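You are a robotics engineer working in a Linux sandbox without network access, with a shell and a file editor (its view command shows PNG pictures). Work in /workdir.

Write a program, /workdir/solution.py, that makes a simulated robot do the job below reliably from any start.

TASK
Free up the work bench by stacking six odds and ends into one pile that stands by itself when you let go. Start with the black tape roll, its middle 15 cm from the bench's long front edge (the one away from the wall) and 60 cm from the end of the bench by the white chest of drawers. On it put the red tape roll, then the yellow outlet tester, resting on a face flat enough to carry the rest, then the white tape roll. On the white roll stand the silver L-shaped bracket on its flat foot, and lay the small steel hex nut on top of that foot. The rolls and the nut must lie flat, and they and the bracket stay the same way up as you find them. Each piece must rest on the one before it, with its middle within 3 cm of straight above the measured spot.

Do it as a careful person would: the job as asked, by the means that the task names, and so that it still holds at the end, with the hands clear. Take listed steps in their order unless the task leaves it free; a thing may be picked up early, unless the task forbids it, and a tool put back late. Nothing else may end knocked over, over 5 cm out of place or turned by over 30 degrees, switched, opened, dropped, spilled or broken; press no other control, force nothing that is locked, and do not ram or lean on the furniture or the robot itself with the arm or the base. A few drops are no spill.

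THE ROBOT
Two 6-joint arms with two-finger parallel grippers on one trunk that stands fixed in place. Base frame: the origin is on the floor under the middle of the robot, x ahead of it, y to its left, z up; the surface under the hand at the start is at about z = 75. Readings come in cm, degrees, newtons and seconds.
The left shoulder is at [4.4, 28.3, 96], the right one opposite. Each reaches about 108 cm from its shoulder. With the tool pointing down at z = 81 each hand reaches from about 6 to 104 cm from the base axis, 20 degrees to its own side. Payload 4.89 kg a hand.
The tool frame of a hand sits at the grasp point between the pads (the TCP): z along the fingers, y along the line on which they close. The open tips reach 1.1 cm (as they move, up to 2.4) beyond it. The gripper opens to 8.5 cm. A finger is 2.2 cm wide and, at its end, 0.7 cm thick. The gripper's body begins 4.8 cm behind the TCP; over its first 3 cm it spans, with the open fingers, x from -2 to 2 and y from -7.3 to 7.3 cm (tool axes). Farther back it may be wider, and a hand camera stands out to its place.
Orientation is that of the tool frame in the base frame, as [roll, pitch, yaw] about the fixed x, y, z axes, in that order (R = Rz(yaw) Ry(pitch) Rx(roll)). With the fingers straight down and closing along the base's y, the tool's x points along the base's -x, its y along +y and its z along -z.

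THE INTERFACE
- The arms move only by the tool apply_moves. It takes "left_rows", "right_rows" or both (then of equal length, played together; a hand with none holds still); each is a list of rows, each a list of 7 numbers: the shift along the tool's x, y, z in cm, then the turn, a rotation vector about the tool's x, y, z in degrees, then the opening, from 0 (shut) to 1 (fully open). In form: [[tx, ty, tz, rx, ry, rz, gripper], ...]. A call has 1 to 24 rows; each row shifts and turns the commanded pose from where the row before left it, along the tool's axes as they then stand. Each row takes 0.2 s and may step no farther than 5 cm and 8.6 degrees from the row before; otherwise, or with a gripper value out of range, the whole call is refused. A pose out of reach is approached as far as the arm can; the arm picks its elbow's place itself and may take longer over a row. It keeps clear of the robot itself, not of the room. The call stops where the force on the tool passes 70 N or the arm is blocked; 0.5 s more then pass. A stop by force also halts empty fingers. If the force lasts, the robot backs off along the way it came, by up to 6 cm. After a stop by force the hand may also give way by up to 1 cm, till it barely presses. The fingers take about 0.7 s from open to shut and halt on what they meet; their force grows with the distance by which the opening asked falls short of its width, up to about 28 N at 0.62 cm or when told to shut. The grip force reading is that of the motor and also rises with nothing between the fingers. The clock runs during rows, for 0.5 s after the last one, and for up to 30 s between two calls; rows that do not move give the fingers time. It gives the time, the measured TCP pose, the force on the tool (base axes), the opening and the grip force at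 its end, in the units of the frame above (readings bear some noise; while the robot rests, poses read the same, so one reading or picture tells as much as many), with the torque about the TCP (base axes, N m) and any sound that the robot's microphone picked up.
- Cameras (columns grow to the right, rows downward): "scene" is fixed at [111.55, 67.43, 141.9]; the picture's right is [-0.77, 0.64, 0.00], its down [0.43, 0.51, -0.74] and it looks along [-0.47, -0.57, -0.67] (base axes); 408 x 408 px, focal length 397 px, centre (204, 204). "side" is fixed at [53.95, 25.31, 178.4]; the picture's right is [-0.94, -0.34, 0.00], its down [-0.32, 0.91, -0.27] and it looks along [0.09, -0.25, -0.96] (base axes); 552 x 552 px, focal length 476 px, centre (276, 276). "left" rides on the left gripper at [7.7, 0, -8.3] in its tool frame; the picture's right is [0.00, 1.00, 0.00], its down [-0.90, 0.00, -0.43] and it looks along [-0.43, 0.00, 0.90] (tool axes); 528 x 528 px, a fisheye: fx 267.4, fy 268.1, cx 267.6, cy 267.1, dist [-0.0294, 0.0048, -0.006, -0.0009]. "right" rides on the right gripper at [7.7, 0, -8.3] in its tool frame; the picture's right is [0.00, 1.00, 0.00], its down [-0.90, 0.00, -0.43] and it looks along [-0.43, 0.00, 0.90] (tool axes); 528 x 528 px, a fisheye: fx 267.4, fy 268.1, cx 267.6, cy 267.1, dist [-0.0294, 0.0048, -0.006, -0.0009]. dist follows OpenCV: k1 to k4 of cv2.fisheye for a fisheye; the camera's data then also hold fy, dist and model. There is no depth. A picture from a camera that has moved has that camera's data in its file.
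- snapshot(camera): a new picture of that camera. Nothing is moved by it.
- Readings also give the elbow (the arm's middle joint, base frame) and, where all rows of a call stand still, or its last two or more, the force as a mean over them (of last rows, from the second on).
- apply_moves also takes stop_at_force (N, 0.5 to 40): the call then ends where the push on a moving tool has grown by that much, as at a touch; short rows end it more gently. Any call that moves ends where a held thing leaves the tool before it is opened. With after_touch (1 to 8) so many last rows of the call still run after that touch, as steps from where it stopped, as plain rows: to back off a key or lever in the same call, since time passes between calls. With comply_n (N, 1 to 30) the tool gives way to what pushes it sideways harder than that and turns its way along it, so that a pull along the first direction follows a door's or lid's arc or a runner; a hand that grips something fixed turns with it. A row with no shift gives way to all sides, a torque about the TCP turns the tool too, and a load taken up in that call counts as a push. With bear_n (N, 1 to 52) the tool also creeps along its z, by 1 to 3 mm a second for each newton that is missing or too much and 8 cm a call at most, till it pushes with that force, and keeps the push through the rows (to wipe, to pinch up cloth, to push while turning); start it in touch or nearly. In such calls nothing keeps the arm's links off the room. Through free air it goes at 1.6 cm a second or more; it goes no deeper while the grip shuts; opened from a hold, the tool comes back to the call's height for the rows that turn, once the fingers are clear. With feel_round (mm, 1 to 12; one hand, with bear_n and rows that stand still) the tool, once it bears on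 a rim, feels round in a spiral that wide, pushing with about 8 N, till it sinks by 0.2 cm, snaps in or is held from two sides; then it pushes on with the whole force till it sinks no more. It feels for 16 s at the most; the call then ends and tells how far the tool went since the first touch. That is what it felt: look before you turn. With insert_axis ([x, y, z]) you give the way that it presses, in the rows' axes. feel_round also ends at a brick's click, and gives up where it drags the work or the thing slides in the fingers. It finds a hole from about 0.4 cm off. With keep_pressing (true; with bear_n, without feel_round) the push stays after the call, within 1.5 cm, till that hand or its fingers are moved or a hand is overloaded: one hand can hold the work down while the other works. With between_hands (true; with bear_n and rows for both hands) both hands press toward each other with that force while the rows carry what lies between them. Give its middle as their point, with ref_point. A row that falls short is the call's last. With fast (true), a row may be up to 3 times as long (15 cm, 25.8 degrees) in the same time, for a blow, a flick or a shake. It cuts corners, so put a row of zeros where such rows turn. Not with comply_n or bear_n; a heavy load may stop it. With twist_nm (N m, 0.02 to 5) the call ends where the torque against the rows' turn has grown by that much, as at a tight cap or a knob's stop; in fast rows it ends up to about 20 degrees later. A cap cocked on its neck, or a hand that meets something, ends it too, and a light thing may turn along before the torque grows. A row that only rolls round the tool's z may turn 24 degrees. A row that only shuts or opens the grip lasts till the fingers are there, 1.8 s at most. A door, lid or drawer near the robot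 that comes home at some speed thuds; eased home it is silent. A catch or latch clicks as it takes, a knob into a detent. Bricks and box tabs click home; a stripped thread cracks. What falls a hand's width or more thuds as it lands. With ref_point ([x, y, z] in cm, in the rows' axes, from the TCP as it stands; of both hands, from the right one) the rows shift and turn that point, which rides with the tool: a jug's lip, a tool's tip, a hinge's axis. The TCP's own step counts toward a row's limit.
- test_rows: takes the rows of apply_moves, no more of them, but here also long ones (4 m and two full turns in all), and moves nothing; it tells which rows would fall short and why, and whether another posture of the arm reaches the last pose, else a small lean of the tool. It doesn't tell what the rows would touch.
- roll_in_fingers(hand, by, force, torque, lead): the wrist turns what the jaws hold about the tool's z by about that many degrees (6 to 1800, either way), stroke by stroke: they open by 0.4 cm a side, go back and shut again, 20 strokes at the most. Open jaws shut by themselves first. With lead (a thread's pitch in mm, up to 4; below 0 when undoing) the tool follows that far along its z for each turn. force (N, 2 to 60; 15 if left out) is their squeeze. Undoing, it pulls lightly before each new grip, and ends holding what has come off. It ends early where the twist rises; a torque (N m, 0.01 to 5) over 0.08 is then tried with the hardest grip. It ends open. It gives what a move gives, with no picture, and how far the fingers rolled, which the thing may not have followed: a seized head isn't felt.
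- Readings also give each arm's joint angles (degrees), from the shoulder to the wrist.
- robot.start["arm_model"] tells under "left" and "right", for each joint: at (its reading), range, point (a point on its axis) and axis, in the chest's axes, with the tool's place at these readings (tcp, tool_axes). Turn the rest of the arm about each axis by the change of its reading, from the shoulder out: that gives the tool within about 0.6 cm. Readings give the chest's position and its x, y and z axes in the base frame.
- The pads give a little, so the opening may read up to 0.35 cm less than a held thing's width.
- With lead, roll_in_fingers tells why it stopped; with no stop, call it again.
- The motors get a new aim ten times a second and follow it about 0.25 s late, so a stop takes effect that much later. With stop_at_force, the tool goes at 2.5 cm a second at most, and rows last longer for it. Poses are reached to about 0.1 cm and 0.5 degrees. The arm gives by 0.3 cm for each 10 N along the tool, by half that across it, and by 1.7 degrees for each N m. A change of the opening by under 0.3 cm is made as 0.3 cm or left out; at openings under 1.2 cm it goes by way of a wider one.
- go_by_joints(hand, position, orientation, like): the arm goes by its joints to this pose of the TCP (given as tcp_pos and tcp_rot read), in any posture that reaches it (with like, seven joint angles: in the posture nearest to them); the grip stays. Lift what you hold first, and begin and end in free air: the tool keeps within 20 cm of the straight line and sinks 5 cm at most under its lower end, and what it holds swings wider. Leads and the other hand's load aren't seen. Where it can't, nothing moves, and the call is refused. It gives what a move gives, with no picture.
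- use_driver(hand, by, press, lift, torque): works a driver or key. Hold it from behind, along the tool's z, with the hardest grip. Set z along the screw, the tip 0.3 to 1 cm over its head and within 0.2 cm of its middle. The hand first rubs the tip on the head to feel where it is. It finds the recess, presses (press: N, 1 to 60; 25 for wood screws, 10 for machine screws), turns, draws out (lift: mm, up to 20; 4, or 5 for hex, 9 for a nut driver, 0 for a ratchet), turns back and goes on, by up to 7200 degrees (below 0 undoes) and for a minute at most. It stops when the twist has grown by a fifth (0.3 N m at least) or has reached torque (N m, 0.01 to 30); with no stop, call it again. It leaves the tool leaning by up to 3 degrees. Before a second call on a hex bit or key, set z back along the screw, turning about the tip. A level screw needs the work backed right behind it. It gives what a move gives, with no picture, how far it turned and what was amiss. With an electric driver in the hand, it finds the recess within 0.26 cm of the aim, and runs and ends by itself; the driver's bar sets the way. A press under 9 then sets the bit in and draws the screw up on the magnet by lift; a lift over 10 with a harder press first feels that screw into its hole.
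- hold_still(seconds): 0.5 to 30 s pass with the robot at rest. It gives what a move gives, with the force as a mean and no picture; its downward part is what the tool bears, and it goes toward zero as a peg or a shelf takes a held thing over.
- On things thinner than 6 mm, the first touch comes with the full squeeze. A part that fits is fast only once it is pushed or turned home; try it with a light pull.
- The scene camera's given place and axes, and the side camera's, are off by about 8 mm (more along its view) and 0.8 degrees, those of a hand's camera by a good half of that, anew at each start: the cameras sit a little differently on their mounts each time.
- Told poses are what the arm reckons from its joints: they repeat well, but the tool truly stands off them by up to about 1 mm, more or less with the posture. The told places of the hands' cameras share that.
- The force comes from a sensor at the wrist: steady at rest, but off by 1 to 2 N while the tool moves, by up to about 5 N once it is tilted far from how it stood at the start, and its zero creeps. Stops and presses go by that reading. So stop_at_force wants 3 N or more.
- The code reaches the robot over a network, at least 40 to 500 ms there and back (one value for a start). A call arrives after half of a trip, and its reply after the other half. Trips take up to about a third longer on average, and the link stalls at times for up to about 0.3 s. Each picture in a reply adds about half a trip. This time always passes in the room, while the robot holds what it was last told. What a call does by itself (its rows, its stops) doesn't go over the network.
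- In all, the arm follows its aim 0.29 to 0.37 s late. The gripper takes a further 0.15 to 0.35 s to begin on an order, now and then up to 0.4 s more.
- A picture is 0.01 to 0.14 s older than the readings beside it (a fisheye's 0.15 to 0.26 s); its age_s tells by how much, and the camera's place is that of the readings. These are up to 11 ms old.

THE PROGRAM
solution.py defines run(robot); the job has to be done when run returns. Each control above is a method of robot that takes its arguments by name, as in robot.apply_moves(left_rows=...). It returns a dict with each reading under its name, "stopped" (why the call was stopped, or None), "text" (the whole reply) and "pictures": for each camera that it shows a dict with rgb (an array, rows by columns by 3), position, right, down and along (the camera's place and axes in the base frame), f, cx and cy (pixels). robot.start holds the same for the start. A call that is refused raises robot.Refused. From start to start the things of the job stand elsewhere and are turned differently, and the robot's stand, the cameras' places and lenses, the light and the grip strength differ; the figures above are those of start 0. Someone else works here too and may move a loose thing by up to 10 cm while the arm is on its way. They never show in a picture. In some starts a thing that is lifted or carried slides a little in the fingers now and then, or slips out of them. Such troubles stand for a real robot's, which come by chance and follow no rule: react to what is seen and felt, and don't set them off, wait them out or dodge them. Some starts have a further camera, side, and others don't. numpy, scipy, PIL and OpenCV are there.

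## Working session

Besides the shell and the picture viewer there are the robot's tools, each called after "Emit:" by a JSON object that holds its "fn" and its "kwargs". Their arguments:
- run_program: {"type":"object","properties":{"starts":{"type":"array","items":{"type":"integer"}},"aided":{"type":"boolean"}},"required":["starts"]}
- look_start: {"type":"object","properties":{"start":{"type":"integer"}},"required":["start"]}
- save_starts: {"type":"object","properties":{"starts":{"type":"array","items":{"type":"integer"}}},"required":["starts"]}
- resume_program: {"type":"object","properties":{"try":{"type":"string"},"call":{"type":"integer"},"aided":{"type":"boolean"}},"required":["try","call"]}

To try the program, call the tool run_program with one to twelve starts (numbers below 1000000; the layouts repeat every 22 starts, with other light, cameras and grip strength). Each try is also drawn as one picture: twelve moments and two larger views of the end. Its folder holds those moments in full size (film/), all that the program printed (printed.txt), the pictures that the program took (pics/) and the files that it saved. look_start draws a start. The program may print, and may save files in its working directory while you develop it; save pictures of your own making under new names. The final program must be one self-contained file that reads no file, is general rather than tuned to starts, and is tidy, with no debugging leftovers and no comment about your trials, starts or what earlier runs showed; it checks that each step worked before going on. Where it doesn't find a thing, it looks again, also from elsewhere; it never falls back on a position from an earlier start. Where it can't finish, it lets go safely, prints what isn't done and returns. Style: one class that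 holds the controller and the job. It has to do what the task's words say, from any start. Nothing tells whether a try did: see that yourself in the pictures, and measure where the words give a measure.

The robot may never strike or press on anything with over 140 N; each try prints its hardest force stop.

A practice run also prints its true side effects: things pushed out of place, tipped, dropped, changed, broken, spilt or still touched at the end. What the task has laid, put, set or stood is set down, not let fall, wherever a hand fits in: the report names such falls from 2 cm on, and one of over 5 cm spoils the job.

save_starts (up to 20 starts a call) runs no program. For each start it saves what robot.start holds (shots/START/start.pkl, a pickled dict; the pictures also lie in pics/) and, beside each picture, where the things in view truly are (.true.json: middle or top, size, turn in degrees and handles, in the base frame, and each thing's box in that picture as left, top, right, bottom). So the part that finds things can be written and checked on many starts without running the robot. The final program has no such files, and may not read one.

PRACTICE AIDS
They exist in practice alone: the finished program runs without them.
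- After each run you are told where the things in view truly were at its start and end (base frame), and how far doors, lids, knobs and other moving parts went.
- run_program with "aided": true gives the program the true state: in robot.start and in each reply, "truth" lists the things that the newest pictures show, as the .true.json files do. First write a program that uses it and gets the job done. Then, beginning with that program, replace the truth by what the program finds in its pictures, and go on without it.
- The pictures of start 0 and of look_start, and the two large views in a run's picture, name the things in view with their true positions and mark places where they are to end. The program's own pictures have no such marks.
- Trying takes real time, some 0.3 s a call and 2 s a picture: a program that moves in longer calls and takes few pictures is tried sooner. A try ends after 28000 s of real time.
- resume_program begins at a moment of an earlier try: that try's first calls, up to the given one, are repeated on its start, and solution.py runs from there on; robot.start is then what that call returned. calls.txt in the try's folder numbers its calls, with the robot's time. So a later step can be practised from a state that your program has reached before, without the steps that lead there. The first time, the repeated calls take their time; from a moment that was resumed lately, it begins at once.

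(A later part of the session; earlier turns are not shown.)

```bash
cd /workdir; sed -n 1,520p dev/sol.py
```

```text
"""Stacks six odds and ends into one free-standing pile on the work bench."""
import itertools
from collections import Counter

import cv2
import numpy as np
from scipy import ndimage
from scipy.optimize import least_squares
from scipy.spatial.transform import Rotation


class Stacker:
    """Finds the bench and the pieces with the hand cameras, and builds the pile piece by piece.

    Units are cm, degrees and newtons. A pose is a 4 x 4 matrix in the base frame; that of a piece has its origin in
    the middle of its underside. A stance is a tool pose written as [x, y, z, yaw, tilt]: the fingers point down but
    for a tilt about the level line on which they close. Places on the bench are given as (u, v): u runs along the
    front edge from the end by the chest of drawers, v from the front edge toward the wall.
    """

    BENCH = 75.0
    SPOT = (60.0, 15.0)
    ORDER = ('black roll', 'red roll', 'tester', 'white roll', 'bracket', 'nut')

    # The height at which a piece carries the next one.
    HEIGHT = {'roll': 1.9, 'tester': 2.7, 'bracket': 0.2, 'nut': 0.8}
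    # The room that a piece takes up, as upright cylinders (x, y, radius, top). The bracket's toe points along x.
    SOLIDS = {
        'roll': [(0, 0, 3.1, 1.9)],
        'tester': [(-1, 0, 2.0, 2.7), (1, 0, 2.0, 2.7), (-3.5, 0, 1.0, 2.0), (3.5, 0, 1.0, 2.0)],
        'bracket': [(-2.9, y, 0.45, 6.0) for y in (-1.6, -0.8, 0, 0.8, 1.6)] + [(-1, 0, 2.4, 0.2), (1, 0, 2.4, 0.2)],
        'nut': [(0, 0, 0.95, 0.8)]}
    # Ways to hold a piece: the point between the pads, the yaws of the hand, the width held, the opening on the way
    # in, the height of the finger tips, the largest tilt and a cost for the less secure way.
    GRIPS = {
        'roll': [dict(point=(0, 0, 1.1), yaws=range(0, 360, 15), width=6.2, opening=7.9, tips=0.25, lean=25, cost=0)],
        'tester': [dict(point=(0, 0, 1.5), yaws=(0, 180), width=3.2, opening=5.4, tips=0.4, lean=30, cost=0)],
        'bracket': [dict(point=(-2.9, 0, 4.6), yaws=(90, 270), width=0.2, opening=2.8, tips=2.8, lean=45, cost=0),
                    dict(point=(-2.9, 0, 4.6), yaws=(0, 180), width=4.0, opening=6.2, tips=2.8, lean=45, cost=1.5)],
        'nut': [dict(point=(0, 0, 0.45), yaws=range(0, 360, 60), width=1.6, opening=3.2, tips=0.1, lean=20, cost=0)]}
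    # How far a carried piece stays above what it passes over.
    HEADROOM = {'roll': 1.8, 'tester': 2.2, 'bracket': 2.6, 'nut': 1.5}
    # The match of outline and picture from which a piece counts as seen: in a search, where it is expected under
    # the hand, and on the pile.
    FAR_MATCH = {'roll': 0.38, 'tester': 0.36, 'bracket': 0.31, 'nut': 0.3}
    NEAR_MATCH = {'roll': 0.46, 'tester': 0.48, 'bracket': 0.41, 'nut': 0.23}
    PILE_MATCH = {'roll': 0.45, 'tester': 0.45, 'bracket': 0.36, 'nut': 0.19}

    FULL_OPENING = 8.52
    LENS = (7.7, 0.0, -8.3)
    SAFE_HEIGHT = BENCH + 12
    PARKED = {'left': (48, 42, 105, 0, 0), 'right': (48, -42, 105, 0, 0)}
    UP = np.array([0, 0, 1.0, 0, 0])

    def __init__(self, robot):
        self.robot = robot
        self.now = robot.start
        self.arms = {hand: self._arm_measures(hand) for hand in self.PARKED}
        self.opening = dict.fromkeys(self.arms, self.FULL_OPENING)
        self.mounts = {camera: np.eye(4) for camera in ('scene', 'side', *self.arms)}
        self.outlines = self._make_outlines()
        self.hand = 'left'
        self.corner = None
        self.clutter = np.zeros((0, 4))
        self.poses = {}
        self.pile = []
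        self.held = None
        self.misses = Counter()
        self.regrips = Counter()
        self.placings = Counter()

    # ------------------------------------------------------------------ geometry

    @staticmethod
    def _wrap(angle):
        return (angle + 180.0) % 360.0 - 180.0

    @staticmethod
    def _flat(x, y, z, yaw=0.0):
        c, s = np.cos(np.radians(yaw)), np.sin(np.radians(yaw))
        return np.array([[c, -s, 0, x], [s, c, 0, y], [0, 0, 1, z], [0, 0, 0, 1.0]])

    @staticmethod
    def _shift(steps):
        """Poses for rows of [x, y, z, turn about x, y, z]."""
        steps = np.asarray(steps, float)
        out = np.zeros(steps.shape[:-1] + (4, 4))
        out[..., :3, :3] = Rotation.from_rotvec(steps[..., 3:], degrees=True).as_matrix()
        out[..., :3, 3], out[..., 3, 3] = steps[..., :3], 1
        return out

    @staticmethod
    def _apply(pose, points):
        return np.asarray(points, float) @ pose[:3, :3].T + pose[:3, 3]

    @staticmethod
    def _yaw(pose):
        return np.degrees(np.arctan2(pose[1, 0], pose[0, 0]))

    @staticmethod
    def _lean(pose):
        return np.degrees(np.arccos(min(pose[2, 2], 1.0)))

    @staticmethod
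    def _apart(a, b):
        return np.hypot(*(a - b)[:2, 3])

    @staticmethod
    def _kind(name):
        return name.split()[-1]

    def _plane(self, frame, xs, ys, z=0.0):
        return self._apply(frame, np.dstack([*np.meshgrid(xs, ys), np.full((len(ys), len(xs)), z)]))

    def _on_bench(self, u, v):
        return self.corner @ self._flat(u, -v, 0)

    def _bench_place(self, pose):
        u, y, _ = self._apply(np.linalg.inv(self.corner), pose[:3, 3])
        return u, -y

    def _solids(self, without=(), above=-np.inf):
        """The cylinders that the pieces take up, as far as they stand higher than a level."""
        solids = [(*self._apply(pose, (x, y, 0))[:2], radius, pose[2, 3] + top)
                  for name, pose in self.poses.items() if name not in without
                  for x, y, radius, top in self.SOLIDS[self._kind(name)]]
        return np.array([s for s in solids if s[3] > above + 0.3]).reshape(-1, 4)

    @staticmethod
    def _beside(points, solids):
        return np.hypot(points[..., None, 0] - solids[:, 0], points[..., None, 1] - solids[:, 1]) - solids[:, 2]

    def _clearance(self, points, solids):
        return np.maximum(self._beside(points, solids), points[:, None, 2] - solids[:, 3]).min(initial=99)

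    def _rise_needed(self, points, solids, headroom):
        above = points[:, None, 2] - solids[:, 3]
        return max(0.0, headroom - above[self._beside(points, solids) < 1.3].min(initial=99))

    # ------------------------------------------------------------------ the arms and hands

    def _arm_measures(self, hand):
        model = self.robot.start['arm_model'][hand]
        point, axis = np.array(model['point']), np.array(model['axis'])
        links = [point[3] - point[1], point[4] - point[3]]
        return dict(base=np.array(self.robot.start['chest position']) + [point[0, 0], point[0, 1], point[1, 2]],
                    length=sum(np.linalg.norm(np.cross(link, axis[1])) for link in links),
                    offset=(point[5] - point[0]) @ axis[1],
                    wrist=abs((point[6] - point[5]) @ axis[5]),
                    hand=abs((model['tcp'] - point[5]) @ axis[6]))

    def _frame(self, stance):
        c, s = np.cos(np.radians(stance[4])), np.sin(np.radians(stance[4]))
        return self._flat(*stance[:4]) @ np.array([[-c, 0, s, 0], [0, 1, 0, 0], [-s, 0, -c, 0], [0, 0, 0, 1]])

    def _tool(self, hand=None):
        hand = hand or self.hand
        frame = self._flat(*self.now[hand + '_tcp_pos'])
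        frame[:3, :3] = Rotation.from_euler('xyz', self.now[hand + '_tcp_rot'], degrees=True).as_matrix()
        return frame

    def _stance(self, frame=None):
        """The stance of a tool pose, or else that in which the working hand stands."""
        frame = self._tool() if frame is None else frame
        yaw, tilt = np.degrees(np.arctan2([-frame[0, 1], -frame[2, 0]], [frame[1, 1], -frame[2, 2]]))
        return self._unwind(self.hand, [*frame[:3, 3], yaw, tilt])

    def _bearing(self, hand, point):
        x, y = np.asarray(point[:2]) - self.arms[hand]['base'][:2]
        sideways = np.clip(self.arms[hand]['offset'] / (np.hypot(x, y) + 1e-6), -1, 1)
        return np.degrees(np.arctan2(y, x) - np.arcsin(sideways))

    def _unwind(self, hand, stance):
        """The same stance with the wrist within half a turn of straight."""
        stance, bearing = np.array(stance, float), self._bearing(hand, stance)
        stance[3] = bearing + self._wrap(stance[3] - bearing)
        return stance

    def _slack(self, hand, stance):
        """How much reach the arm has to spare in a stance."""
        arm, frame = self.arms[hand], self._frame(stance)
        wrist = frame[:3, 3] - arm['hand'] * frame[:3, 2]
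        bearing = np.radians(self._bearing(hand, wrist))
        side = np.array([-np.sin(bearing), np.cos(bearing), 0])
        link = np.cross(frame[:3, 2], side)
        link /= np.linalg.norm(link)
        if link @ frame[:3, 0] > np.cos(np.radians(15)):
            return -np.inf
        return arm['length'] - np.linalg.norm(wrist - arm['wrist'] * link - arm['offset'] * side - arm['base'])

    def _within_reach(self, stance):
        stance = np.array(stance, float)
        inward = self.arms[self.hand]['base'][:2] - stance[:2]
        for _ in range(3):
            slack = self._slack(self.hand, stance)
            if -np.inf < slack < 0.5:
                stance[:2] += inward / np.hypot(*inward) * (0.55 - slack)
        return stance

    @staticmethod
    def _tip(opening):
        """How far the finger tips reach beyond the TCP; they swing on arcs."""
        return np.sqrt(5.715 ** 2 - (opening / 2 - 0.55) ** 2) - 3.29

    def _hand_points(self, opening):
        """Points along the outer edges of the fingers, the gripper's body and its camera, in the tool frame."""
        tip, y = self._tip(opening), opening / 2
        edge = np.array([(0, y, tip), (1.1, y, tip), (1.1, y + 0.75, tip), (1.1, y + 1.3, tip - 2.5),
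                         (1.4, y + 2.6, tip - 4.5), (2, y + 3.05, -4.8), (2, max(6.4, y + 3.05), -7), (2, 2, -4.8),
                         (2, 0, -4.8), (4, 1, -7.8), (4, 3, -12)])
        edges = [edge * (sx, sy, 1) for sx in (-1, 1) for sy in (-1, 1)]
        edges += [[(4, 0, -11), (6, side, -7.3), (9.8, side, -7.3), (11, side, -11)] for side in (-1.8, 1.8)]
        return np.vstack([edge[:1] for edge in edges] + [self._lines(edge, 0.8)[:, :3] for edge in edges])

    # ------------------------------------------------------------------ motion of the working hand

    def _play(self, rows, **guard):
        """Plays rows with the present opening, and tells whether they ran to their end."""
        rows = [[*map(float, row), self.opening[self.hand] / self.FULL_OPENING] for row in rows]
        for i in range(0, len(rows), 24):
            self.now = self.robot.apply_moves(**{self.hand + '_rows': rows[i:i + 24]}, **guard)
            if self.now['stopped']:
                return False
        return True

    def _set_opening(self, opening):
        self.opening[self.hand] = opening
        self._play(np.zeros((3, 6)))

    def _follow(self, path, step=4.0, rest=2, **guard):
        """Goes through stances by so many cm a row, and comes to rest."""
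        path = np.vstack([self._stance(), path])
        legs = np.diff(path, axis=0)
        effort = np.maximum(np.linalg.norm(legs[:, :3], axis=1) / step, np.hypot(legs[:, 3], legs[:, 4]) / 7.5)
        along = np.concatenate([[0], np.cumsum(effort + 1e-9)])
        frames = [self._frame([np.interp(s, along, column) for column in path.T])
                  for s in np.linspace(0, along[-1], int(along[-1]) + 2)[1:]]
        moves = [np.linalg.inv(a) @ b for a, b in zip([self._tool()] + frames, frames)]
        rows = [[*move[:3, 3], *Rotation.from_matrix(move[:3, :3]).as_rotvec(degrees=True)] for move in moves]
        return self._play(rows + [[0] * 6] * rest, **guard)

    def _route(self, corners, points, solids, headroom):
        """Stances along the corners, raised where the given points of the tool would come near a solid."""
        path = np.vstack([np.linspace(a, b, int(max(np.hypot(*(b - a)[:2]), *abs(b - a)[3:] / 4)) + 2)
                          for a, b in itertools.pairwise(corners)])
        steps_apart = abs(np.subtract.outer(range(len(path)), range(len(path))))
        for _ in range(2):
            for stance in path:
                stance[2] += self._rise_needed(self._apply(self._frame(stance), points), solids, headroom)
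            path[:, 2] = (path[:, 2] - 1.2 * steps_apart).max(axis=1)
            path = np.array([self._within_reach(stance) for stance in path])
        return path

    def _travel(self, goal):
        """Takes the empty hand, wide open, over everything on the bench to a stance."""
        goal = self._within_reach(self._unwind(self.hand, goal))
        ends = np.array([self._stance(), goal])
        if np.hypot(*(goal - ends[0])[:2]) > 3 or abs(goal[3] - ends[0, 3]) > 15:
            ends[:, 2] = np.maximum(ends[:, 2], self.SAFE_HEIGHT)
        self.opening[self.hand] = self.FULL_OPENING
        path = self._route(ends, self._hand_points(self.FULL_OPENING), self._solids(), 2.0)
        if not self._follow(np.vstack([path, goal])):
            self._rise(6)

    def _rise(self, height):
        return self._follow([self._within_reach(self._stance() + height * self.UP)], 1.5)

    def _use(self, hand):
        if hand != self.hand:
            self._travel(self.PARKED[self.hand])
            self.hand = hand

    @staticmethod
    def _nearer_hand(pose):
        return 'left' if pose[1, 3] > 4 else 'right'

    # ------------------------------------------------------------------ pictures

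    def _view(self, camera, picture):
        """A picture with its told pose, a mask of what the hand leaves in sight, and its edges."""
        view = dict(picture, camera=camera, told=np.eye(4))
        view['told'][:3] = np.column_stack([picture[key] for key in ('right', 'down', 'along', 'position')])
        free = np.zeros(picture['rgb'].shape[:2], np.uint8)
        free[2:-2, 2:-2] = 1
        if camera in self.arms:
            rows, cols = np.indices(free.shape)
            free[np.hypot(cols - view['cx'], rows - view['cy']) > 0.99 * view['f']] = 0
            for hull in self._hand_hulls(max(self.now[camera + '_width'], 0)):
                pixels = self._pixels(view, self._apply(self._tool(camera), hull))
                cv2.fillConvexPoly(free, cv2.convexHull(pixels.astype(np.int32)), 0)
            free = cv2.erode(free, np.ones((5, 5), np.uint8))
        view['free'] = free.astype(np.float32)
        view['image'] = np.log(picture['rgb'].astype(np.float32) + 20)
        view['edges'] = self._edge_field(view['image']) * view['free'][..., None]
        return view

    def _hand_hulls(self, opening):
        """The pads, the finger links and the gripper's body as convex clouds of points in the tool frame."""
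        tip, y = self._tip(opening), opening / 2
        parts = [[(1.1, y, tip), (1.1, y + 0.75, tip), (1.1, y, tip - 3.8), (1.1, y + 1.3, tip - 2),
                  (1.3, y + 2, tip - 3.8)],
                 [(1.9, y + 0.1, tip - 3.8), (1.9, y + 2.8, tip - 3.8), (1.9, y + 3.6, -4.8), (1.9, 7.3, -7),
                  (1.9, 0.5, -8.3), (1.9, 7.3, -8.3)],
                 [(2, 0, -4.8), (2, 3.5, -4.8), (3.8, 0, -7.8), (3.8, 5, -8.3), (6, 0, -8.3)]]
        for part, side in itertools.product(parts, (-1, 1)):
            corners = np.vstack([np.array(part) * (sx, side, 1) for sx in (-1, 1)])
            yield np.linspace(corners[:, None], corners[None], 5).reshape(-1, 3)

    @staticmethod
    def _edge_field(image):
        """Edges as vectors at twice their angle, so that polarity drops out, evened out for contrast."""
        smooth = cv2.GaussianBlur(image, (0, 0), 0.8)
        gx, gy = cv2.Scharr(smooth, -1, 1, 0) / 32, cv2.Scharr(smooth, -1, 0, 1) / 32
        xx, yy, xy = (gx * gx).sum(2), (gy * gy).sum(2), (gx * gy).sum(2)
        size = np.sqrt(xx + yy) + 1e-6
        peak = cv2.GaussianBlur(cv2.dilate(size, np.ones((5, 5), np.uint8)), (0, 0), 1.5)
        return np.dstack([xx - yy, 2 * xy]) / (size * (peak + 0.03))[..., None]

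    def _eye(self, view):
        return view['told'] @ self.mounts[view['camera']]

    def _pixels(self, view, points):
        eye = self._eye(view)
        x, y, z = np.moveaxis((points - eye[:3, 3]) @ eye[:3, :3], -1, 0)
        if 'dist' in view:
            radius = np.hypot(x, y) + 1e-9
            angle = np.minimum(np.arctan2(radius, z), 1.4)
            scale = angle * np.polyval([*view['dist'][::-1], 1], angle * angle) / radius
        else:
            scale = 1 / np.maximum(z, 1e-3)
        return np.stack([view['cx'] + view['f'] * x * scale,
                         view['cy'] + view.get('fy', view['f']) * y * scale], -1).astype(np.float32)

    @staticmethod
    def _sample(image, pixels):
        return cv2.remap(image, pixels, None, cv2.INTER_LINEAR)

    def _warp(self, view, points):
        """The picture at a grid of points, whether they are in sight, and how finely a level face is seen there."""
        pixels = self._pixels(view, points)
        ray = self._eye(view)[:3, 3] - points
        seen = self._sample(view['free'], pixels)
        return self._sample(view['image'], pixels), seen, seen * ray[..., 2] ** 2 / np.sum(ray * ray, -1) ** 2

    def _look(self):
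        return self._view(self.hand, self.robot.snapshot(camera=self.hand)['pictures'][self.hand])

    def _look_at(self, pose, distance, turn=0):
        """Takes a picture of a place from a distance, with the wrist turned by about so much from straight."""
        points, solids, options = self._hand_points(self.FULL_OPENING), self._solids(), []
        yaw = self._bearing(self.hand, pose[:3, 3]) + turn
        for more, tilt, slant in itertools.product(range(-180, 180, 15), range(0, 46, 5), (15, 25)):
            stance = self._unwind(self.hand, [*pose[:3, 3], yaw + more, tilt])
            sight = distance * np.array([-np.sin(np.radians(slant)), 0, np.cos(np.radians(slant))])
            stance[:3] -= self._frame(stance)[:3, :3] @ (self.LENS + sight)
            stance[2] = max(stance[2], self.SAFE_HEIGHT)
            stance[2] += self._rise_needed(self._apply(self._frame(stance), points), solids, 2.5)
            short = max(0, 0.8 - self._slack(self.hand, stance))
            options.append((abs(more) / 30 + tilt / 15 + slant / 20 + 5 * short, stance))
        self._travel(min(options, key=lambda option: option[0])[1])
        return self._look()

    def _look_over(self, places, distance, turn=0):
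        views = []
        for place in places:
            self._use(self._nearer_hand(self._on_bench(*place)))
            views.append(self._look_at(self._on_bench(*place), distance, turn))
        return views

    # ------------------------------------------------------------------ matching outlines to pictures

    @staticmethod
    def _ring(x, y, z, radius, count):
        return np.array([(x + radius * np.cos(a), y + radius * np.sin(a), z, -np.sin(a), np.cos(a), 0)
                         for a in np.linspace(0, 2 * np.pi, count, endpoint=False)])

    @staticmethod
    def _lines(corners, spacing):
        points = []
        for a, b in itertools.pairwise(np.array(corners, float)):
            length = np.linalg.norm(b - a)
            count = max(1, round(length / spacing))
            points += [[*(a + (b - a) * (i + 0.5) / count), *(b - a) / length] for i in range(count)]
        return np.array(points)

    def _make_outlines(self):
        """The edges that each kind of thing shows from above, as rows of a point and the edge's direction there."""
        def box(x, y, z):
            return self._lines([(x, y, z), (-x, y, z), (-x, -y, z), (x, -y, z), (x, y, z)], 0.3)

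        holes = ((2.3, -0.8), (3.72, 0.8), (5.12, -0.8))
        hexagon = [(0.93 * np.cos(a), 0.93 * np.sin(a), 0.7) for a in np.radians(range(0, 361, 60))]
        return {
            'roll': np.vstack([self._ring(0, 0, 1.9, radius, 40) for radius in (1.71, 2.05, 3.11)]),
            'tester': np.vstack([box(1.85, 1.33, 2.7), box(2.55, 1.58, 2.6)]),
            'bracket': np.vstack([
                self._lines([(-2.8, 2.02, 0.2), (3.02, 2.02, 0.2), (3.02, -2.02, 0.2), (-2.8, -2.02, 0.2)], 0.3),
                self._lines([(-2.9, 2.02, 0.2), (-2.9, 2.02, 6), (-2.9, -2.02, 6), (-2.9, -2.02, 0.2)], 0.4),
                self._lines([(-2.9, 2, 0.2), (-2.9, -2, 0.2)], 0.5),
                *[self._ring(d - 3, y, 0.2, 0.26, 12) for d, y in holes],
                *[self._ring(d, y, -2.9, 0.26, 6)[:, [2, 1, 0, 5, 4, 3]] for d, y in holes]]),
            'nut': np.vstack([self._ring(0, 0, 0.8, 0.42, 20), self._lines(hexagon, 0.23)]),
            'front edge': np.vstack([self._lines([(0, -v, 0), (90, -v, 0)], 0.7) for v in (0, 1.25)]),
            'end': self._lines([(0, 0, 0), (0, -50, 0)], 0.5)}

    def _weights(self, views, kind, pose):
        """How much each outline point counts in each view: not at all where hidden, more where it is seen large."""
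        points, weights = self.outlines[kind][:, :3], []
        for view in views:
            weight = self._warp(view, self._apply(pose, points[None]))[2][0]
            eye = self._apply(np.linalg.inv(pose), self._eye(view)[:3, 3])
            if kind == 'bracket' and eye[0] < -3.2:
                crossing = points + (eye - points) * (points[:, :1] + 2.9) / (points[:, :1] - eye[0])
                weight[(points[:, 0] > -2.85) & (abs(crossing[:, 1]) < 2.1) & (crossing[:, 2] < 6.1)] = 0
            weights.append(weight)
        return np.array(weights) / max(np.sum(weights), len(points) / 80 ** 2)

    def _scores(self, views, outline, poses, weights):
        turns = poses[:, :3, :3].transpose(0, 2, 1)
        points = outline[:, :3] @ turns + poses[:, None, :3, 3]
        ahead = points + 0.05 * outline[:, 3:] @ turns
        total = np.zeros(len(poses))
        for view, weight in zip(views, weights):
            if weight.sum() > 0.02:
                pixels = self._pixels(view, points)
                tx, ty = np.moveaxis(self._pixels(view, ahead) - pixels, -1, 0)
                field = self._sample(view['edges'], pixels)
                agreement = field[..., 0] * (ty * ty - tx * tx) - field[..., 1] * 2 * tx * ty
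                total += agreement / (tx * tx + ty * ty + 1e-6) @ weight
        return total

    def _fit(self, views, kind, pose, spans, axes=None, stiffness=(0,) * 6):
        """The best match near a pose. It is sought within the spans (x, y, z and turns about them) of the given axes,
        or else of the thing's own, and then refined along all whose span is not zero. Stiffness is the match that
        a step of one unit has to gain."""
        axes = pose if axes is None else axes
        inside, weights = np.linalg.inv(axes) @ pose, self._weights(views, kind, pose)
        steps = np.where(spans, (0.15, 0.15, 0.15, 4, 4, {'front edge': 0.3, 'nut': 7.5}.get(kind, 3)), 0)

        def best_of(choices):
            trials = axes @ self._shift(choices) @ inside
            scores = self._scores(views, self.outlines[kind], trials, weights) - abs(choices) @ stiffness
            return scores.max(), choices[scores.argmax()]

        def grid(reaches):
            return np.array(list(itertools.product(*[sorted(range(-n, n + 1), key=abs) for n in reaches]))) * steps

        score, best = best_of(grid([int(span / step + 0.01) if step else 0 for span, step in zip(spans, steps)]))
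        around, scale = grid((steps > 0).astype(int)), 0.5
        for _ in range(20):
            last, (score, best) = best, best_of(best + scale * around)
            if np.array_equal(best, last):
                scale /= 2
            if scale < 0.05:
                break
        return score, axes @ self._shift(best) @ inside

    def _fit_flat(self, views, kind, pose, span=0.45):
        return self._fit(views, kind, pose, (span, span, 0, 0, 0, {'roll': 0, 'nut': 30}.get(kind, 6)))

    def _search(self, views, kind, centre, half, count):
        """Matches for a kind of piece lying in the level patch of these half sizes round a pose, the best first."""
        cell = 0.09 if kind == 'nut' else 0.13
        xs, ys = (np.arange(-h, h, cell) for h in half)
        outline = self.outlines[kind][abs(self.outlines[kind][:, 5]) < 1e-6]
        layers = []
        for z in [self.HEIGHT[kind]] + [6.0] * (kind == 'bracket'):
            points, field, weight = self._plane(centre, xs, ys, z), 0, 4e-5
            for view in views:
                image, _, fineness = self._warp(view, points)
                field, weight = field + self._edge_field(image) * fineness[..., None], weight + fineness
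            layers.append((outline[abs(outline[:, 2] - z) < 0.15], (field / weight[..., None]).astype(np.float32)))
        yaws = {'roll': [0], 'tester': range(0, 180, 6), 'bracket': range(0, 360, 5), 'nut': range(0, 60, 15)}[kind]
        best, turn = np.full((len(ys), len(xs)), -1.0), np.zeros((len(ys), len(xs)))
        for yaw in yaws:
            match = sum(self._correlate(part, field, yaw, cell) for part, field in layers)
            turn[match > best] = yaw
            best = np.maximum(best, match)
        rows, cols = np.nonzero((best == ndimage.maximum_filter(best, int(1.5 / cell))) & (best > 0))
        peaks = sorted(zip(rows, cols), key=lambda peak: -best[peak])[:count]
        fits = [self._fit_flat(views, kind, centre @ self._flat(xs[c], ys[r], 0, turn[r, c])) for r, c in peaks]
        return sorted((fit for fit in fits if fit[0] > self.FAR_MATCH[kind]), key=lambda fit: -fit[0])

    def _correlate(self, outline, field, yaw, cell):
        half = int(np.hypot(outline[:, 0], outline[:, 1]).max() / cell) + 2
        cols, rows, _ = np.rint(self._apply(self._flat(0, 0, 0, yaw), outline[:, :3]).T / cell).astype(int) + half
        twice = 2 * (np.arctan2(outline[:, 4], outline[:, 3]) + np.radians(yaw + 90))
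        kernel = np.zeros((2, 2 * half + 1, 2 * half + 1), np.float32)
        np.add.at(kernel, (slice(None), rows, cols), [np.cos(twice), np.sin(twice)])
        return sum(cv2.filter2D(field[..., k], -1, kernel[k], borderType=cv2.BORDER_CONSTANT) for k in (0, 1))

    def _colour(self, views, pose, points):
        """The logarithms of red, green and blue at some points of a piece."""
        colour, weight = np.zeros(3), 1e-12
        for view in views:
            image, _, fineness = self._warp(view, self._apply(pose, points[None, :, :3]))
            if np.any(fineness > 0):
                colour += np.median(image[fineness > 0], axis=0) * fineness.sum()
                weight += fineness.sum()
        return colour / weight

    # ------------------------------------------------------------------ the bench and the cameras' mounts

    def _strip(self, view, frame, us, vs):
        """How much each place looks like the bright strip between the floor and the mat, and how finely it is seen.
        The rows vs are 0.4 cm apart."""
        image, _, fineness = self._warp(view, self._plane(frame, us, -vs))
        grey, mat, floor = (image.mean(axis=2)[rows] for rows in np.s_[12:-3, 15:, :-15])
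        fineness = np.minimum(fineness[15:], fineness[:-15])
        likeness = np.clip(grey - np.maximum(mat, floor), 0, 0.4) * (fineness > 0)
        return likeness, fineness

    def _find_front_edge(self, views):
        """A frame on the bench's front edge, its x along the edge to the left, or None."""
        us, vs = np.arange(-100, 100, 2.0), np.arange(5, 90, 0.4)
        frames = [self._flat(0, 0, self.BENCH, yaw) for yaw in range(180)]
        votes = sum(ndimage.maximum_filter([self._strip(view, frame, us, vs)[0].sum(1) for frame in frames], (3, 7))
                    for view in views)
        votes = ndimage.uniform_filter(votes, (3, 7))
        yaw, row = np.unravel_index(votes.argmax(), votes.shape)
```

```bash
cd /workdir; sed -n 520,1060p dev/sol.py
```

```text
        yaw, row = np.unravel_index(votes.argmax(), votes.shape)
        return frames[yaw] @ self._flat(0, 0.6 - vs[row + 12], 0) if votes.max() > 10 else None

    def _find_end(self, views, edge):
        """The edge's frame moved to the place farthest to the right at which the strip is seen."""
        us, gain = np.arange(-100, 100, 0.5), -1e-6
        for view in views:
            likeness, fineness = self._strip(view, edge, us, np.arange(-6.4, 4.2, 0.4))
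            gain = gain + (likeness.max(axis=0) - 0.15) * fineness.min(axis=0)
        return edge @ self._flat(us[::-1][np.cumsum(gain[::-1]).argmax()], 0, 0)

    def _find_bench(self):
        """Finds the bench's corner roughly, and returns the right hand's views of it."""
        views = [self._view(camera, picture) for camera, picture in self.robot.start['pictures'].items()
                 if camera in self.mounts]
        edge = self._find_front_edge(views)
        self._use('right')
        for turn in (-60, 60):
            if edge is None:
                views.append(self._look_at(self._flat(50, -10, self.BENCH), 42, turn))
                edge = self._find_front_edge(views)
        if edge is None:
            raise RuntimeError("the bench's front edge was not found")
        self.corner, views = self._find_end(views, edge), []
        for _ in range(5):
            views.append(self._look_at(self._on_bench(8, 12), 32))
            last, self.corner = self.corner, self._find_end(views, edge)
            if self._apart(last, self.corner) < 8:
                return views
        raise RuntimeError("the bench's end was not found")

    def _measure_bench(self, views):
        """Fits the front edge and then the end of the bench to calibrated views, and tells whether both show."""
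        front, self.corner = self._fit(views, 'front edge', self.corner, (0, 2.4, 0, 0, 0, 2.4))
        ends = [self._fit(views, 'end', self._on_bench(u, 0), (1.5, 0, 0, 0, 0, 0)) for u in range(-30, 31, 3)]
        end, corner = max(ends, key=lambda fit: fit[0])
        if front < 0.45 or end < 0.38:
            return False
        self.corner = corner
        return True

    def _sight_rolls(self, view):
        """The rolls that one view shows well, each as a pose whose distance is taken from the roll's size."""
        eye, poses = self._eye(view), []
        height = eye[2, 3] - self.BENCH
        for _, pose in self._search([view], 'roll', self._flat(*eye[:2, 3], self.BENCH), (height, height), 3):
            axes = pose.copy()
            axes[:3, :3] = Rotation.align_vectors(eye[:3, 3] - pose[:3, 3], (0, 0, 1))[0].as_matrix()
            score, pose = self._fit([view], 'roll', pose, (0.15, 0.15, 2.1, 0, 0, 0), axes)
            if score > 0.5:
                poses.append(pose)
        return poses

    def _look_round(self, roll):
        """Views of a roll from straight above it, between which the hand turns about its own axis."""
        views = []
        for turn in (-100, 0, 100):
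            self._travel([*roll[:2, 3], self.SAFE_HEIGHT, self._bearing(self.hand, roll[:3, 3]) + turn, 0])
            views.append(self._look())
        return views

    def _calibrate(self, views):
        """Finds how each hand's camera sits on its mount, so that all views agree on where the rolls lie."""
        landmarks, sightings = [], []
        for view in views:
            for pose in self._sight_rolls(view):
                top = self._apply(pose, (0, 0, self.HEIGHT['roll']))
                if all(np.hypot(*(top[:2] - mark)) > 4 for mark in landmarks):
                    landmarks.append(top[:2])
                mark = np.argmin(np.hypot(*(landmarks - top[:2]).T))
                sightings.append((view, mark, self._apply(np.linalg.inv(self._eye(view)), top)))

        def misses(x):
            self.mounts.update(zip(self.arms, self._shift(x[:12].reshape(2, 6))))
            rows = []
            for view, mark, seen in sightings:
                top = (*x[12:].reshape(-1, 2)[mark], self.BENCH + self.HEIGHT['roll'])
                miss = self._apply(np.linalg.inv(self._eye(view)), top) - seen
                rows.append((miss - 0.8 * seen * (miss @ seen) / (seen @ seen)) / (0.04 + 0.002 * np.linalg.norm(seen)))
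            return np.array(rows).reshape(-1, 3)

        guess = np.concatenate([np.zeros(12), *landmarks])
        for loss in ('soft_l1', 'cauchy'):
            guess = least_squares(lambda x: np.append(misses(x), x[:12] / 0.8), guess, loss=loss).x
        agreeing = Counter(view['camera'] for (view, _, _), miss in zip(sightings, misses(guess))
                           if np.linalg.norm(miss) < 2.5)
        return all(agreeing[hand] >= 4 for hand in self.arms)

    # ------------------------------------------------------------------ finding the pieces

    def _roll_name(self, views, pose):
        """Tells a roll by the colour of its tape against that of its cardboard core."""
        red, green, blue = (self._colour(views, pose, self._ring(0, 0, 1.9, 2.55, 24))
                            - self._colour(views, pose, self._ring(0, 0, 1.9, 1.88, 24)))
        return 'red roll' if red - green > 0.3 else 'white roll' if blue > -0.17 else 'black roll'

    def _looks_like(self, name, views, pose):
        if name == 'tester':
            ends = np.array([(x, y, 2.7) for x in (-2.2, 2.2) for y in (-1, -0.5, 0, 0.5, 1)])
            red, green, blue = self._colour(views, pose, ends)
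            return min(red, green) - blue > 0.25
        return self._kind(name) != 'roll' or self._roll_name(views, pose) == name

    def _confirm(self, name, views=None):
        """Whether the views, or a new one, show a piece about where it is thought to be. If so, its pose is renewed."""
        views = views or [self._look()]
        score, pose = self._fit_flat(views, self._kind(name), self.poses[name], 0.75)
        needed = self.NEAR_MATCH[self._kind(name)] * (1 - 0.07 * min(self.misses[name], 3))
        seen = score > needed and self._looks_like(name, views, pose)
        if seen:
            self.poses[name] = pose
        return seen

    def _pick_out(self, name, views, centre, half):
        """Finds a piece in a patch of the bench, within reach and apart from the others."""
        kind = self._kind(name)
        for _, pose in self._search(views, kind, centre, half, 10 if kind == 'nut' else 5):
            hand, point = self._nearer_hand(pose), pose[:3, 3]
            slack = self._slack(hand, (*point, self._bearing(hand, point), self.GRIPS[kind][0]['lean']))
            if slack < -4 or self._beside(point, self._solids([name])).min(initial=9) < 0.5:
                continue
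            if kind == 'nut':
                # Many small things look like the nut from afar, so it has to match better from close by.
                self._use(hand)
                score, pose = self._fit_flat([self._look_at(pose, 19, turn) for turn in (-35, 35)], kind, pose, 0.75)
                if score < self.FAR_MATCH[kind] + 0.04:
                    continue
            if self._looks_like(name, views, pose):
                self.poses[name] = pose
                return True
        return False

    def _sweep(self, names, views=()):
        """Finds pieces anywhere on the front half of the bench: in views at hand, then in new and closer ones."""
        area = self._on_bench(58, 19), (58, 22)
        rounds = [([(u, 16) for u in range(12, 110, 22)], 30, 0),
                  ([(u, v) for u in range(104, 5, -16) for v in (8, 28)], 24, 50),
                  ([(u, v) for u in range(12, 110, 16) for v in (8, 28)], 22, -50)]
        for look in [None] * bool(views) + rounds:
            views = self._look_over(*look) if look else views
            names = [name for name in names if not self._pick_out(name, views, *area)]
            if not names:
                return

    def _seek(self, *names):
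        """Finds pieces that aren't where they were thought to be: near there first, then anywhere."""
        places = {name: self._bench_place(self.poses.pop(name)) for name in names}
        for name, (u, v) in places.items():
            views = [self._look_at(self._on_bench(u, np.clip(v, 5, 26)), 27, turn) for turn in (-40, 40)]
            if not self._pick_out(name, views, self._on_bench(u, v), (17, 17)):
                self._sweep([name])

    def _find_clutter(self, views):
        """Marks the edges on the bench that belong neither to the mat, nor to a thin cord, nor to a piece."""
        points, image, weight = self._plane(self.corner, np.arange(2, 112, 0.2), -np.arange(3, 44, 0.2)), 0, 1e-9
        for view in views:
            part, _, fineness = self._warp(view, points)
            image, weight = image + part * fineness[..., None], weight + fineness[..., None]
        image = cv2.morphologyEx(image / weight, cv2.MORPH_CLOSE, np.ones((4, 4)))
        edges = cv2.morphologyEx(image, cv2.MORPH_GRADIENT, np.ones((4, 4))).max(axis=2) > 0.3
        edges[ndimage.maximum_filter(edges.mean(axis=1), 5) > 0.8] = False
        edges &= self._beside(points, self._solids()).min(axis=2, initial=99) > 1.8
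        # Gaps that a piece hides are bridged, and a thing is taken to reach some way back from its edge.
        taken = cv2.morphologyEx(np.uint8(edges), cv2.MORPH_CLOSE, np.ones((1, 55)))
        taken = cv2.dilate(taken, np.ones((15, 1)), anchor=(0, 14))
        places = points[::4, ::4][taken[::4, ::4] > 0]
        self.clutter = np.array([(x, y, 0.3, self.BENCH + 2) for x, y, _ in places]).reshape(-1, 4)

    def _survey(self):
        """Measures the bench, calibrates the hand cameras and finds all pieces."""
        corner_views = self._find_bench()
        for turn in (0, 40, -40):
            self._use('right')
            views = corner_views + [self._look_at(self._on_bench(u, 17), 32, turn) for u in (12, 30, 50)]
            rolls = [pose for view in views for pose in self._sight_rolls(view)]
            if not rolls:
                continue
            roll = min(rolls, key=lambda pose: abs(pose[1, 3]))
            for hand in ('right', 'left'):
                self._use(hand)
                views += self._look_round(roll)
            views.append(self._look_at(roll, 32, turn))
            views += [self._look_at(self._on_bench(u, 15), 30, turn) for u in (62, 80, 98)]
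            if self._calibrate(views) and self._measure_bench(views):
                self._sweep(self.ORDER, views)
                self._find_clutter(views)
                return
        raise RuntimeError('the bench and the rolls were not seen well enough to measure by')

    # ------------------------------------------------------------------ planning

    def _grasp_stance(self, hand, pose, grip, yaw, tilt):
        angle = np.radians(tilt)
        depth = (grip['point'][2] - grip['tips'] - 1.1 * abs(np.sin(angle))) / np.cos(angle)
        stance = self._unwind(hand, [*self._apply(pose, grip['point']), self._yaw(pose) + yaw, tilt])
        stance[:3] += (depth - self._tip(grip['width'])) * self._frame(stance)[:3, 2]
        return stance

    def _stance_cost(self, hand, stance, points, solids):
        """Grows as a stance comes near the end of the arm's reach or near other things, and as the wrist winds."""
        slack = min(self._slack(hand, stance), self._slack(hand, stance + 4 * self.UP))
        placed = self._apply(self._frame(stance), points)
        if slack < 0.4 or placed[points[:, 2] < -4, 2].min() < self.BENCH + 1.5:
            return np.inf
        clear = self._clearance(placed, solids[self._beside(stance, solids) < 16])
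        return (max(0, 2 - slack) + 2 * max(0, 1.5 - clear) ** 2 + 20 * max(0, 0.4 - clear)
                + ((stance[3] - self._bearing(hand, stance)) / 120) ** 2)

    def _plan(self, name, goals):
        """The hand, grip and goal that suit both the taking and the setting down best. Goals are (pose, cost)."""
        pose, least, plan = self.poses[name], np.inf, None
        here = np.vstack([self._solids([name], pose[2, 3]), self.clutter])
        there = self._solids([name], min((goal[2, 3] for goal, _ in goals), default=0))
        for hand, grip in itertools.product(self.arms, self.GRIPS[self._kind(name)]):
            points, known = self._hand_points(grip['opening']), {}
            tilts = sorted(range(-grip['lean'], grip['lean'] + 1, 5), key=abs)
            for tilt, yaw in itertools.product(tilts, grip['yaws']):
                cost = grip['cost'] + abs(tilt) / 10 + (hand != self._nearer_hand(pose))
                if cost >= least:
                    continue
                pick = self._grasp_stance(hand, pose, grip, yaw, tilt)
                cost += self._stance_cost(hand, pick, points, here)
                for goal, goal_cost in goals:
                    if cost + goal_cost >= least:
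                        continue
                    place = self._grasp_stance(hand, goal, grip, yaw, tilt)
                    key = tuple(place.round(1))
                    if key not in known:
                        known[key] = self._stance_cost(hand, place, points, there)
                    total = cost + goal_cost + known[key] + ((place[3] - pick[3]) / 120) ** 2
                    if total < least:
                        least, plan = total, dict(name=name, hand=hand, grip=grip, yaw=yaw, tilt=tilt, goal=goal)
        if plan is None:
            raise RuntimeError(f'no way to move the {name} is within reach')
        return plan

    def _seat(self, level):
        """The pose on which the piece of a level is centred: the measured spot, or the top of the piece below."""
        if level == 0:
            return self._on_bench(*self.SPOT)
        below = self.ORDER[level - 1]
        return self.poses[below] @ self._flat(0, 0, self.HEIGHT[self._kind(below)])

    def _pile_goals(self, name):
        """The poses that a piece may have on the pile, each with a cost."""
        seat = self._seat(self.ORDER.index(name))
        x, y, z = seat[:3, 3]
        inward = self._bearing('left', seat[:3, 3]) + 180
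        if name == 'tester':
            # It is taken across its length, and the bracket will lie along it: toward the robot suits both.
            return [(self._flat(x, y, z, yaw), (self._wrap(2 * (yaw - inward - 15)) / 80) ** 2)
                    for yaw in range(0, 360, 10)]
        if name == 'bracket':
            # Its weight lies toward the upright, and the nut is pressed on toward the toe: both over the tester.
            along = self._yaw(self.poses['tester'])
            return [(self._flat(x, y, z, yaw + turn) @ self._flat(1.1, 0, 0),
                     (turn / 20) ** 2 + (abs(self._wrap(yaw + turn - inward)) > 90))
                    for yaw in (along, along + 180) for turn in range(-30, 31, 10)]
        yaw, step = (self._yaw(seat), 10) if name == 'nut' else (self._yaw(self.poses[name]), 15)
        return [(self._flat(x, y, z, yaw + turn), 0) for turn in range(0, 360, step)]

    def _free_places(self, name, room):
        """Points on the open bench that lie so far from everything but the named piece."""
        places = self._plane(self.corner, np.arange(12, 104, 2.5), -np.arange(6, 25, 2.5)).reshape(-1, 3)
        solids = np.vstack([self._solids([name]), self.clutter])
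        return places[self._beside(places, solids).min(axis=1, initial=99) > room]

    def _aside_goals(self, name):
        """Poses on the open bench near a piece and well away from the pile."""
        pose, places = self.poses[name], self._free_places(name, 6)
        places = places[np.linalg.norm(places - self._seat(0)[:3, 3], axis=1) > 13]
        nearest = sorted(places, key=lambda place: np.linalg.norm(place - pose[:3, 3]))[:8]
        return [(self._flat(*place, self._yaw(pose) + turn), np.linalg.norm(place - pose[:3, 3]) / 10)
                for place in nearest for turn in (0, -45, 45)]

    def _leg_costs(self, starts, ends, solids):
        """The lengths of straight legs, with a surcharge for passing close to things."""
        points = np.linspace(*np.broadcast_arrays(starts, ends), 14)[1:]
        crowding = np.maximum(0, 5.5 - self._beside(points, solids).min(axis=(0, -1), initial=99))
        return np.linalg.norm((ends - starts)[..., :2], axis=-1) + 6 * crowding

    def _way_to_pile(self, goal):
        """A pose beside the pile and a point to pass, by which the held piece stays low over the open bench."""
        name, start = self.held['name'], self.poses[self.held['name']][:3, 3]
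        solids, points = self._solids([name]), self._hand_points(self.held['grip']['opening'])
        ends = self._free_places(name, 5)
        ends = ends[np.linalg.norm((ends - goal[:3, 3])[:, :2], axis=1) < 18]
        if not len(ends):
            return None
        vias = np.vstack([start, self._free_places(name, 5)[::3]])
        ways = self._leg_costs(start, vias, solids)[:, None] + self._leg_costs(vias[:, None], ends, solids)
        stops = [self._flat(*end, self._yaw(goal)) for end in ends]
        costs = ways.min(axis=0) + 2 * self._leg_costs(ends, goal[:3, 3], self._solids([name], goal[2, 3]))
        costs += [4 * self._stance_cost(self.hand, self._holding_stance(stop), points, solids) for stop in stops]
        best = costs.argmin()
        return (stops[best], vias[ways[:, best].argmin()]) if np.isfinite(costs[best]) else None

    # ------------------------------------------------------------------ handling a piece

    def _holding_stance(self, pose):
        """The stance in which the held piece has the given pose."""
        return self._stance(pose @ np.linalg.inv(self.held['in_hand']))

    def _take(self, plan):
        """Goes to a piece, looking on the way, and tells whether it was there and is now in the fingers."""
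        name, grip = plan['name'], plan['grip']

        def stance(height):
            return self._grasp_stance(self.hand, self.poses[name], grip, plan['yaw'], plan['tilt']) + height * self.UP

        self._use(plan['hand'])
        self._travel(stance(9))
        if not self._confirm(name):
            return False
        self.opening[self.hand] = grip['opening']
        if self._follow([self._within_reach(stance(4))]) and self._confirm(name):
            if self._follow([stance(3), stance(0)], 0.35, stop_at_force=4):
                self._set_opening(grip['width'] - 1.2 if grip['width'] > 2.5 else 0.0)
                self.held = dict(plan, in_hand=np.linalg.inv(self._tool()) @ self.poses[name])
                if self._still_held() and self._see_held((1.5, 0.15, 0, 0, 0, 0)) < np.inf:
                    return True
            elif self._confirm(name):
                self._note_obstacle()
        self._let_go(grip)
        return False

    def _note_obstacle(self):
        """Keeps the fingers from the places where they have just met something."""
        opening = self.opening[self.hand]
        tips = self._apply(self._tool(), [(0, side * (opening / 2 + 0.4), self._tip(opening)) for side in (-1, 1)])
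        self.clutter = np.vstack([self.clutter, [(x, y, 0.5, z + 0.5) for x, y, z in tips]])

    def _let_go(self, grip):
        self.held = None
        self._set_opening(grip['opening'])
        self._rise(7)

    def _still_held(self):
        width = self.held['grip']['width']
        return max(0.1, width - 0.6) < self.now[self.hand + '_width'] < width + 0.45

    def _see_held(self, spans=(0.9, 0.1, 2.7, 0, 12, 0)):
        """Looks how the piece sits in the fingers. Returns by how much that has changed, in cm or in tens of degrees,
        and infinity if the piece can't be made out. The nut is too small for this, and too thin to slide far."""
        name, tool = self.held['name'], self._tool()
        self.poses[name] = expected = tool @ self.held['in_hand']
        if name == 'nut':
            return 0.0
        score, pose = self._fit([self._look()], self._kind(name), expected, spans, self._flat(*self._stance()[:4]),
                                (0.12 if spans[2] else 0, 0.1, 0.04, 0, 0.008, 0))
        if score < 0.28:
            return np.inf
        change = np.linalg.inv(expected) @ pose
        self.poses[name], self.held['in_hand'] = pose, np.linalg.inv(tool) @ pose
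        return max(np.linalg.norm(change[:3, 3]), self._lean(change) / 10)

    def _carry(self, goal, via=None):
        """Brings the held piece, as low as may be, to just above a pose, and tells whether it got there."""
        name, in_hand = self.held['name'], self.held['in_hand']
        kind, start, end = self._kind(name), self._stance(), self._holding_stance(goal)
        headroom = self.HEADROOM[kind]
        corners = np.array([start, end])
        corners[:, 2] += self.BENCH + headroom - np.array([self.poses[name][2, 3], goal[2, 3]])
        corners[0, 2] = max(corners[0, 2], start[2])
        if via is not None:
            before, after = (np.hypot(*(via - pose[:3, 3])[:2]) for pose in (self.poses[name], goal))
            middle = corners[0] + (corners[1] - corners[0]) * before / (before + after + 1e-6)
            middle[:2] += (via - (self._frame(middle) @ in_hand)[:3, 3])[:2]
            corners = np.insert(corners, 1, middle, axis=0)
        load = np.vstack([self._ring(x, y, 0, radius, 12)[:, :3] for x, y, radius, _ in self.SOLIDS[kind]])
        points = np.vstack([self._hand_points(self.held['grip']['width']), self._apply(in_hand, load)])
        path = self._route(corners, points, self._solids([name]), headroom)
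        arrived = self._follow(np.vstack([path, end + headroom * self.UP]), 2.0)
        self.poses[name] = self._tool() @ in_hand
        return arrived and self._still_held()

    def _touch_down(self, stance, beyond):
        """Lowers the hand to a stance and so far beyond, and tells whether it met something."""
        return not (self._follow([stance + 0.7 * self.UP], 0.25, rest=0, stop_at_force=3.5)
                    and self._follow([stance - beyond * self.UP], 0.12, rest=0, stop_at_force=3.5))

    def _set_on_bench(self):
        """Lowers the held piece straight onto what lies under it, and lets go."""
        name = self.held['name']
        pose = self._flat(*self.poses[name][:2, 3], self.BENCH, self._yaw(self.poses[name]))
        self._touch_down(self._holding_stance(pose), 1.5)
        self.poses[name] = pose
        self._let_go(self.held['grip'])

    def _set_down(self, goal):
        """Lowers the held piece onto its goal, and lets go only once it is both felt and seen to rest there."""
        name = self.held['name']
        self._see_held()
        for _ in range(3):
            stance = self._holding_stance(goal)
            above = stance + self.HEADROOM[self._kind(name)] * self.UP
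            if np.abs((above - self._stance()) / (1, 1, 4, 10, 10)).max() > 0.2:
                self._follow([above], 1.0, rest=0)
            touched = self._still_held() and self._touch_down(stance, 0.7)
            if not self._still_held():
                break
            self._see_held()
            if touched and np.abs(self.poses[name] - goal)[:3, 3].max() < 0.6:
                self.poses[name] = self._flat(*self.poses[name][:2, 3], goal[2, 3], self._yaw(self.poses[name]))
                self._let_go(self.held['grip'])
                return True
            self._rise(1.5)
        return False

    def _put_aside(self):
        """Sets the held piece down on the open bench."""
        name = self.held['name']
        self.poses[name] = self._tool() @ self.held['in_hand']
        points, solids = self._hand_points(self.held['grip']['opening']), self._solids([name])
        options = [(cost + self._stance_cost(self.hand, self._holding_stance(goal), points, solids), goal)
                   for goal, cost in self._aside_goals(name)]
        if options:
            self._carry(min(options, key=lambda option: option[0])[1])
        self._set_on_bench()

    def _move(self, name, goals):
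        """Takes a piece to the best of its goals, and tells whether it was set down there."""
        plan = self._plan(name, goals)
        goal = plan['goal']
        if not self._take(plan):
            print(f'The {name} could not be taken where it was last seen.')
            self.misses[name] += 1
            return False
        way = self._way_to_pile(goal) if goal[2, 3] > self.poses[name][2, 3] + 1 else None
        if way and self._carry(*way) and self._see_held() > 0.45 and self.regrips[name] < 2:
            print(f'The {name} has slid in the fingers and gets a new grip before it goes over the pile.')
            self.regrips[name] += 1
            self._set_on_bench()
        elif self._still_held() and self._carry(goal) and self._set_down(goal):
            return True
        elif self._still_held():
            print(f'The {name} did not come to rest in its place and is put aside.')
            self._put_aside()
        else:
            print(f'The {name} has slipped out of the fingers.')
            self._let_go(plan['grip'])
        return False

    # ------------------------------------------------------------------ the job

    def _see_on_pile(self, name, views):
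        """The pose, with its lean, in which the views show a piece on its level of the pile, or None."""
        kind, seat = self._kind(name), self._seat(self.ORDER.index(name))
        place = seat[:2, 3] + np.clip((self.poses[name] - seat)[:2, 3], -1.2, 1.2)
        score, pose = self._fit_flat(views, kind, self._flat(*place, seat[2, 3], self._yaw(self.poses[name])),
                                     0.6 if kind == 'nut' else 1.5)
        if kind != 'nut':
            score, pose = self._fit(views, kind, pose, (0.15, 0.15, 0.3, 4, 4, 0.1 * (kind != 'roll')))
        return pose if score > self.PILE_MATCH[kind] and self._looks_like(name, views, pose) else None

    def _check_pile(self):
        """Looks at the pile, strikes off it the pieces that don't lie flat on their levels, and finds them anew."""
        missing = []
        while self.pile:
            name, seat = self.pile[-1], self._seat(len(self.pile) - 1)
            top, views, pose = seat @ self._flat(0, 0, self.HEIGHT[self._kind(name)]), [], None
            for turns in ((-45, 45), (0, 110)):
                if pose is None:
                    views += [self._look_at(top, 19, turn) for turn in turns]
                    pose = self._see_on_pile(name, views)
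            if pose is not None:
                self.poses[name] = self._flat(*pose[:2, 3], seat[2, 3], self._yaw(pose))
                if abs(pose[2, 3] - seat[2, 3]) > 0.7 or self._lean(pose) > 7:
                    self.pile.pop()
                break
            missing.append(self.pile.pop())
        self._seek(*missing)

    def _check_neighbours(self):
        """Looks round the pile, and finds anew the loose pieces there that someone has moved."""
        spot = self._seat(0)
        near = [name for name in self.ORDER[len(self.pile) + 1:]
                if name in self.poses and self._apart(self.poses[name], spot) < 21]
        for turn in (-50, 50):
            if near:
                views = [self._look_at(spot, 26, turn)]
                near = [name for name in near if not self._confirm(name, views)]
        self._seek(*near)

    def _add_piece(self):
        """Makes one move toward the next level of the pile, and checks how it came out."""
        name, seat = self.ORDER[len(self.pile)], self._seat(len(self.pile))
        self._check_neighbours()
        if name not in self.poses:
            self._sweep([name])
        if name not in self.poses:
            raise RuntimeError(f'the {name} was not found')
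        for other in self.ORDER[len(self.pile) + 1:]:
            if self._beside(seat[:3, 3], self._solids(set(self.ORDER) - {other})).min(initial=99) < 4:
                self._move(other, self._aside_goals(other))
                self._seek(other)
                return
        goals = self._pile_goals(name)
        if self._move(name, goals) or self._apart(self.poses[name], seat) < 8:
            self.pile.append(name)
        else:
            self._seek(name)
        self._check_pile()
        if name in self.pile:
            self.placings[name] += 1
            allowed = min(0.3 + 0.3 * self.placings[name], 1.2)
            if min(self._apart(self.poses[name], pose) for pose, _ in goals) > allowed:
                print(f'The {name} lies off the middle of the pile and is set down again.')
                self.pile.pop()

    def run(self):
        """Does the job as far as it can be done, clears the hands and says how it went."""
        trouble = 'too many attempts failed'
        try:
            self._survey()
            for _ in range(30):
                if len(self.pile) < len(self.ORDER):
                    self._add_piece()
        except (RuntimeError, self.robot.Refused) as error:
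            trouble = error
        if self.held:
            self._put_aside()
        self._travel(self.PARKED[self.hand])
        if len(self.pile) < len(self.ORDER):
            print(f'Not stacked: {", ".join(self.ORDER[len(self.pile):])} ({trouble}).')
        else:
            print('All six pieces are stacked.')


def run(robot):
    Stacker(robot).run()
```

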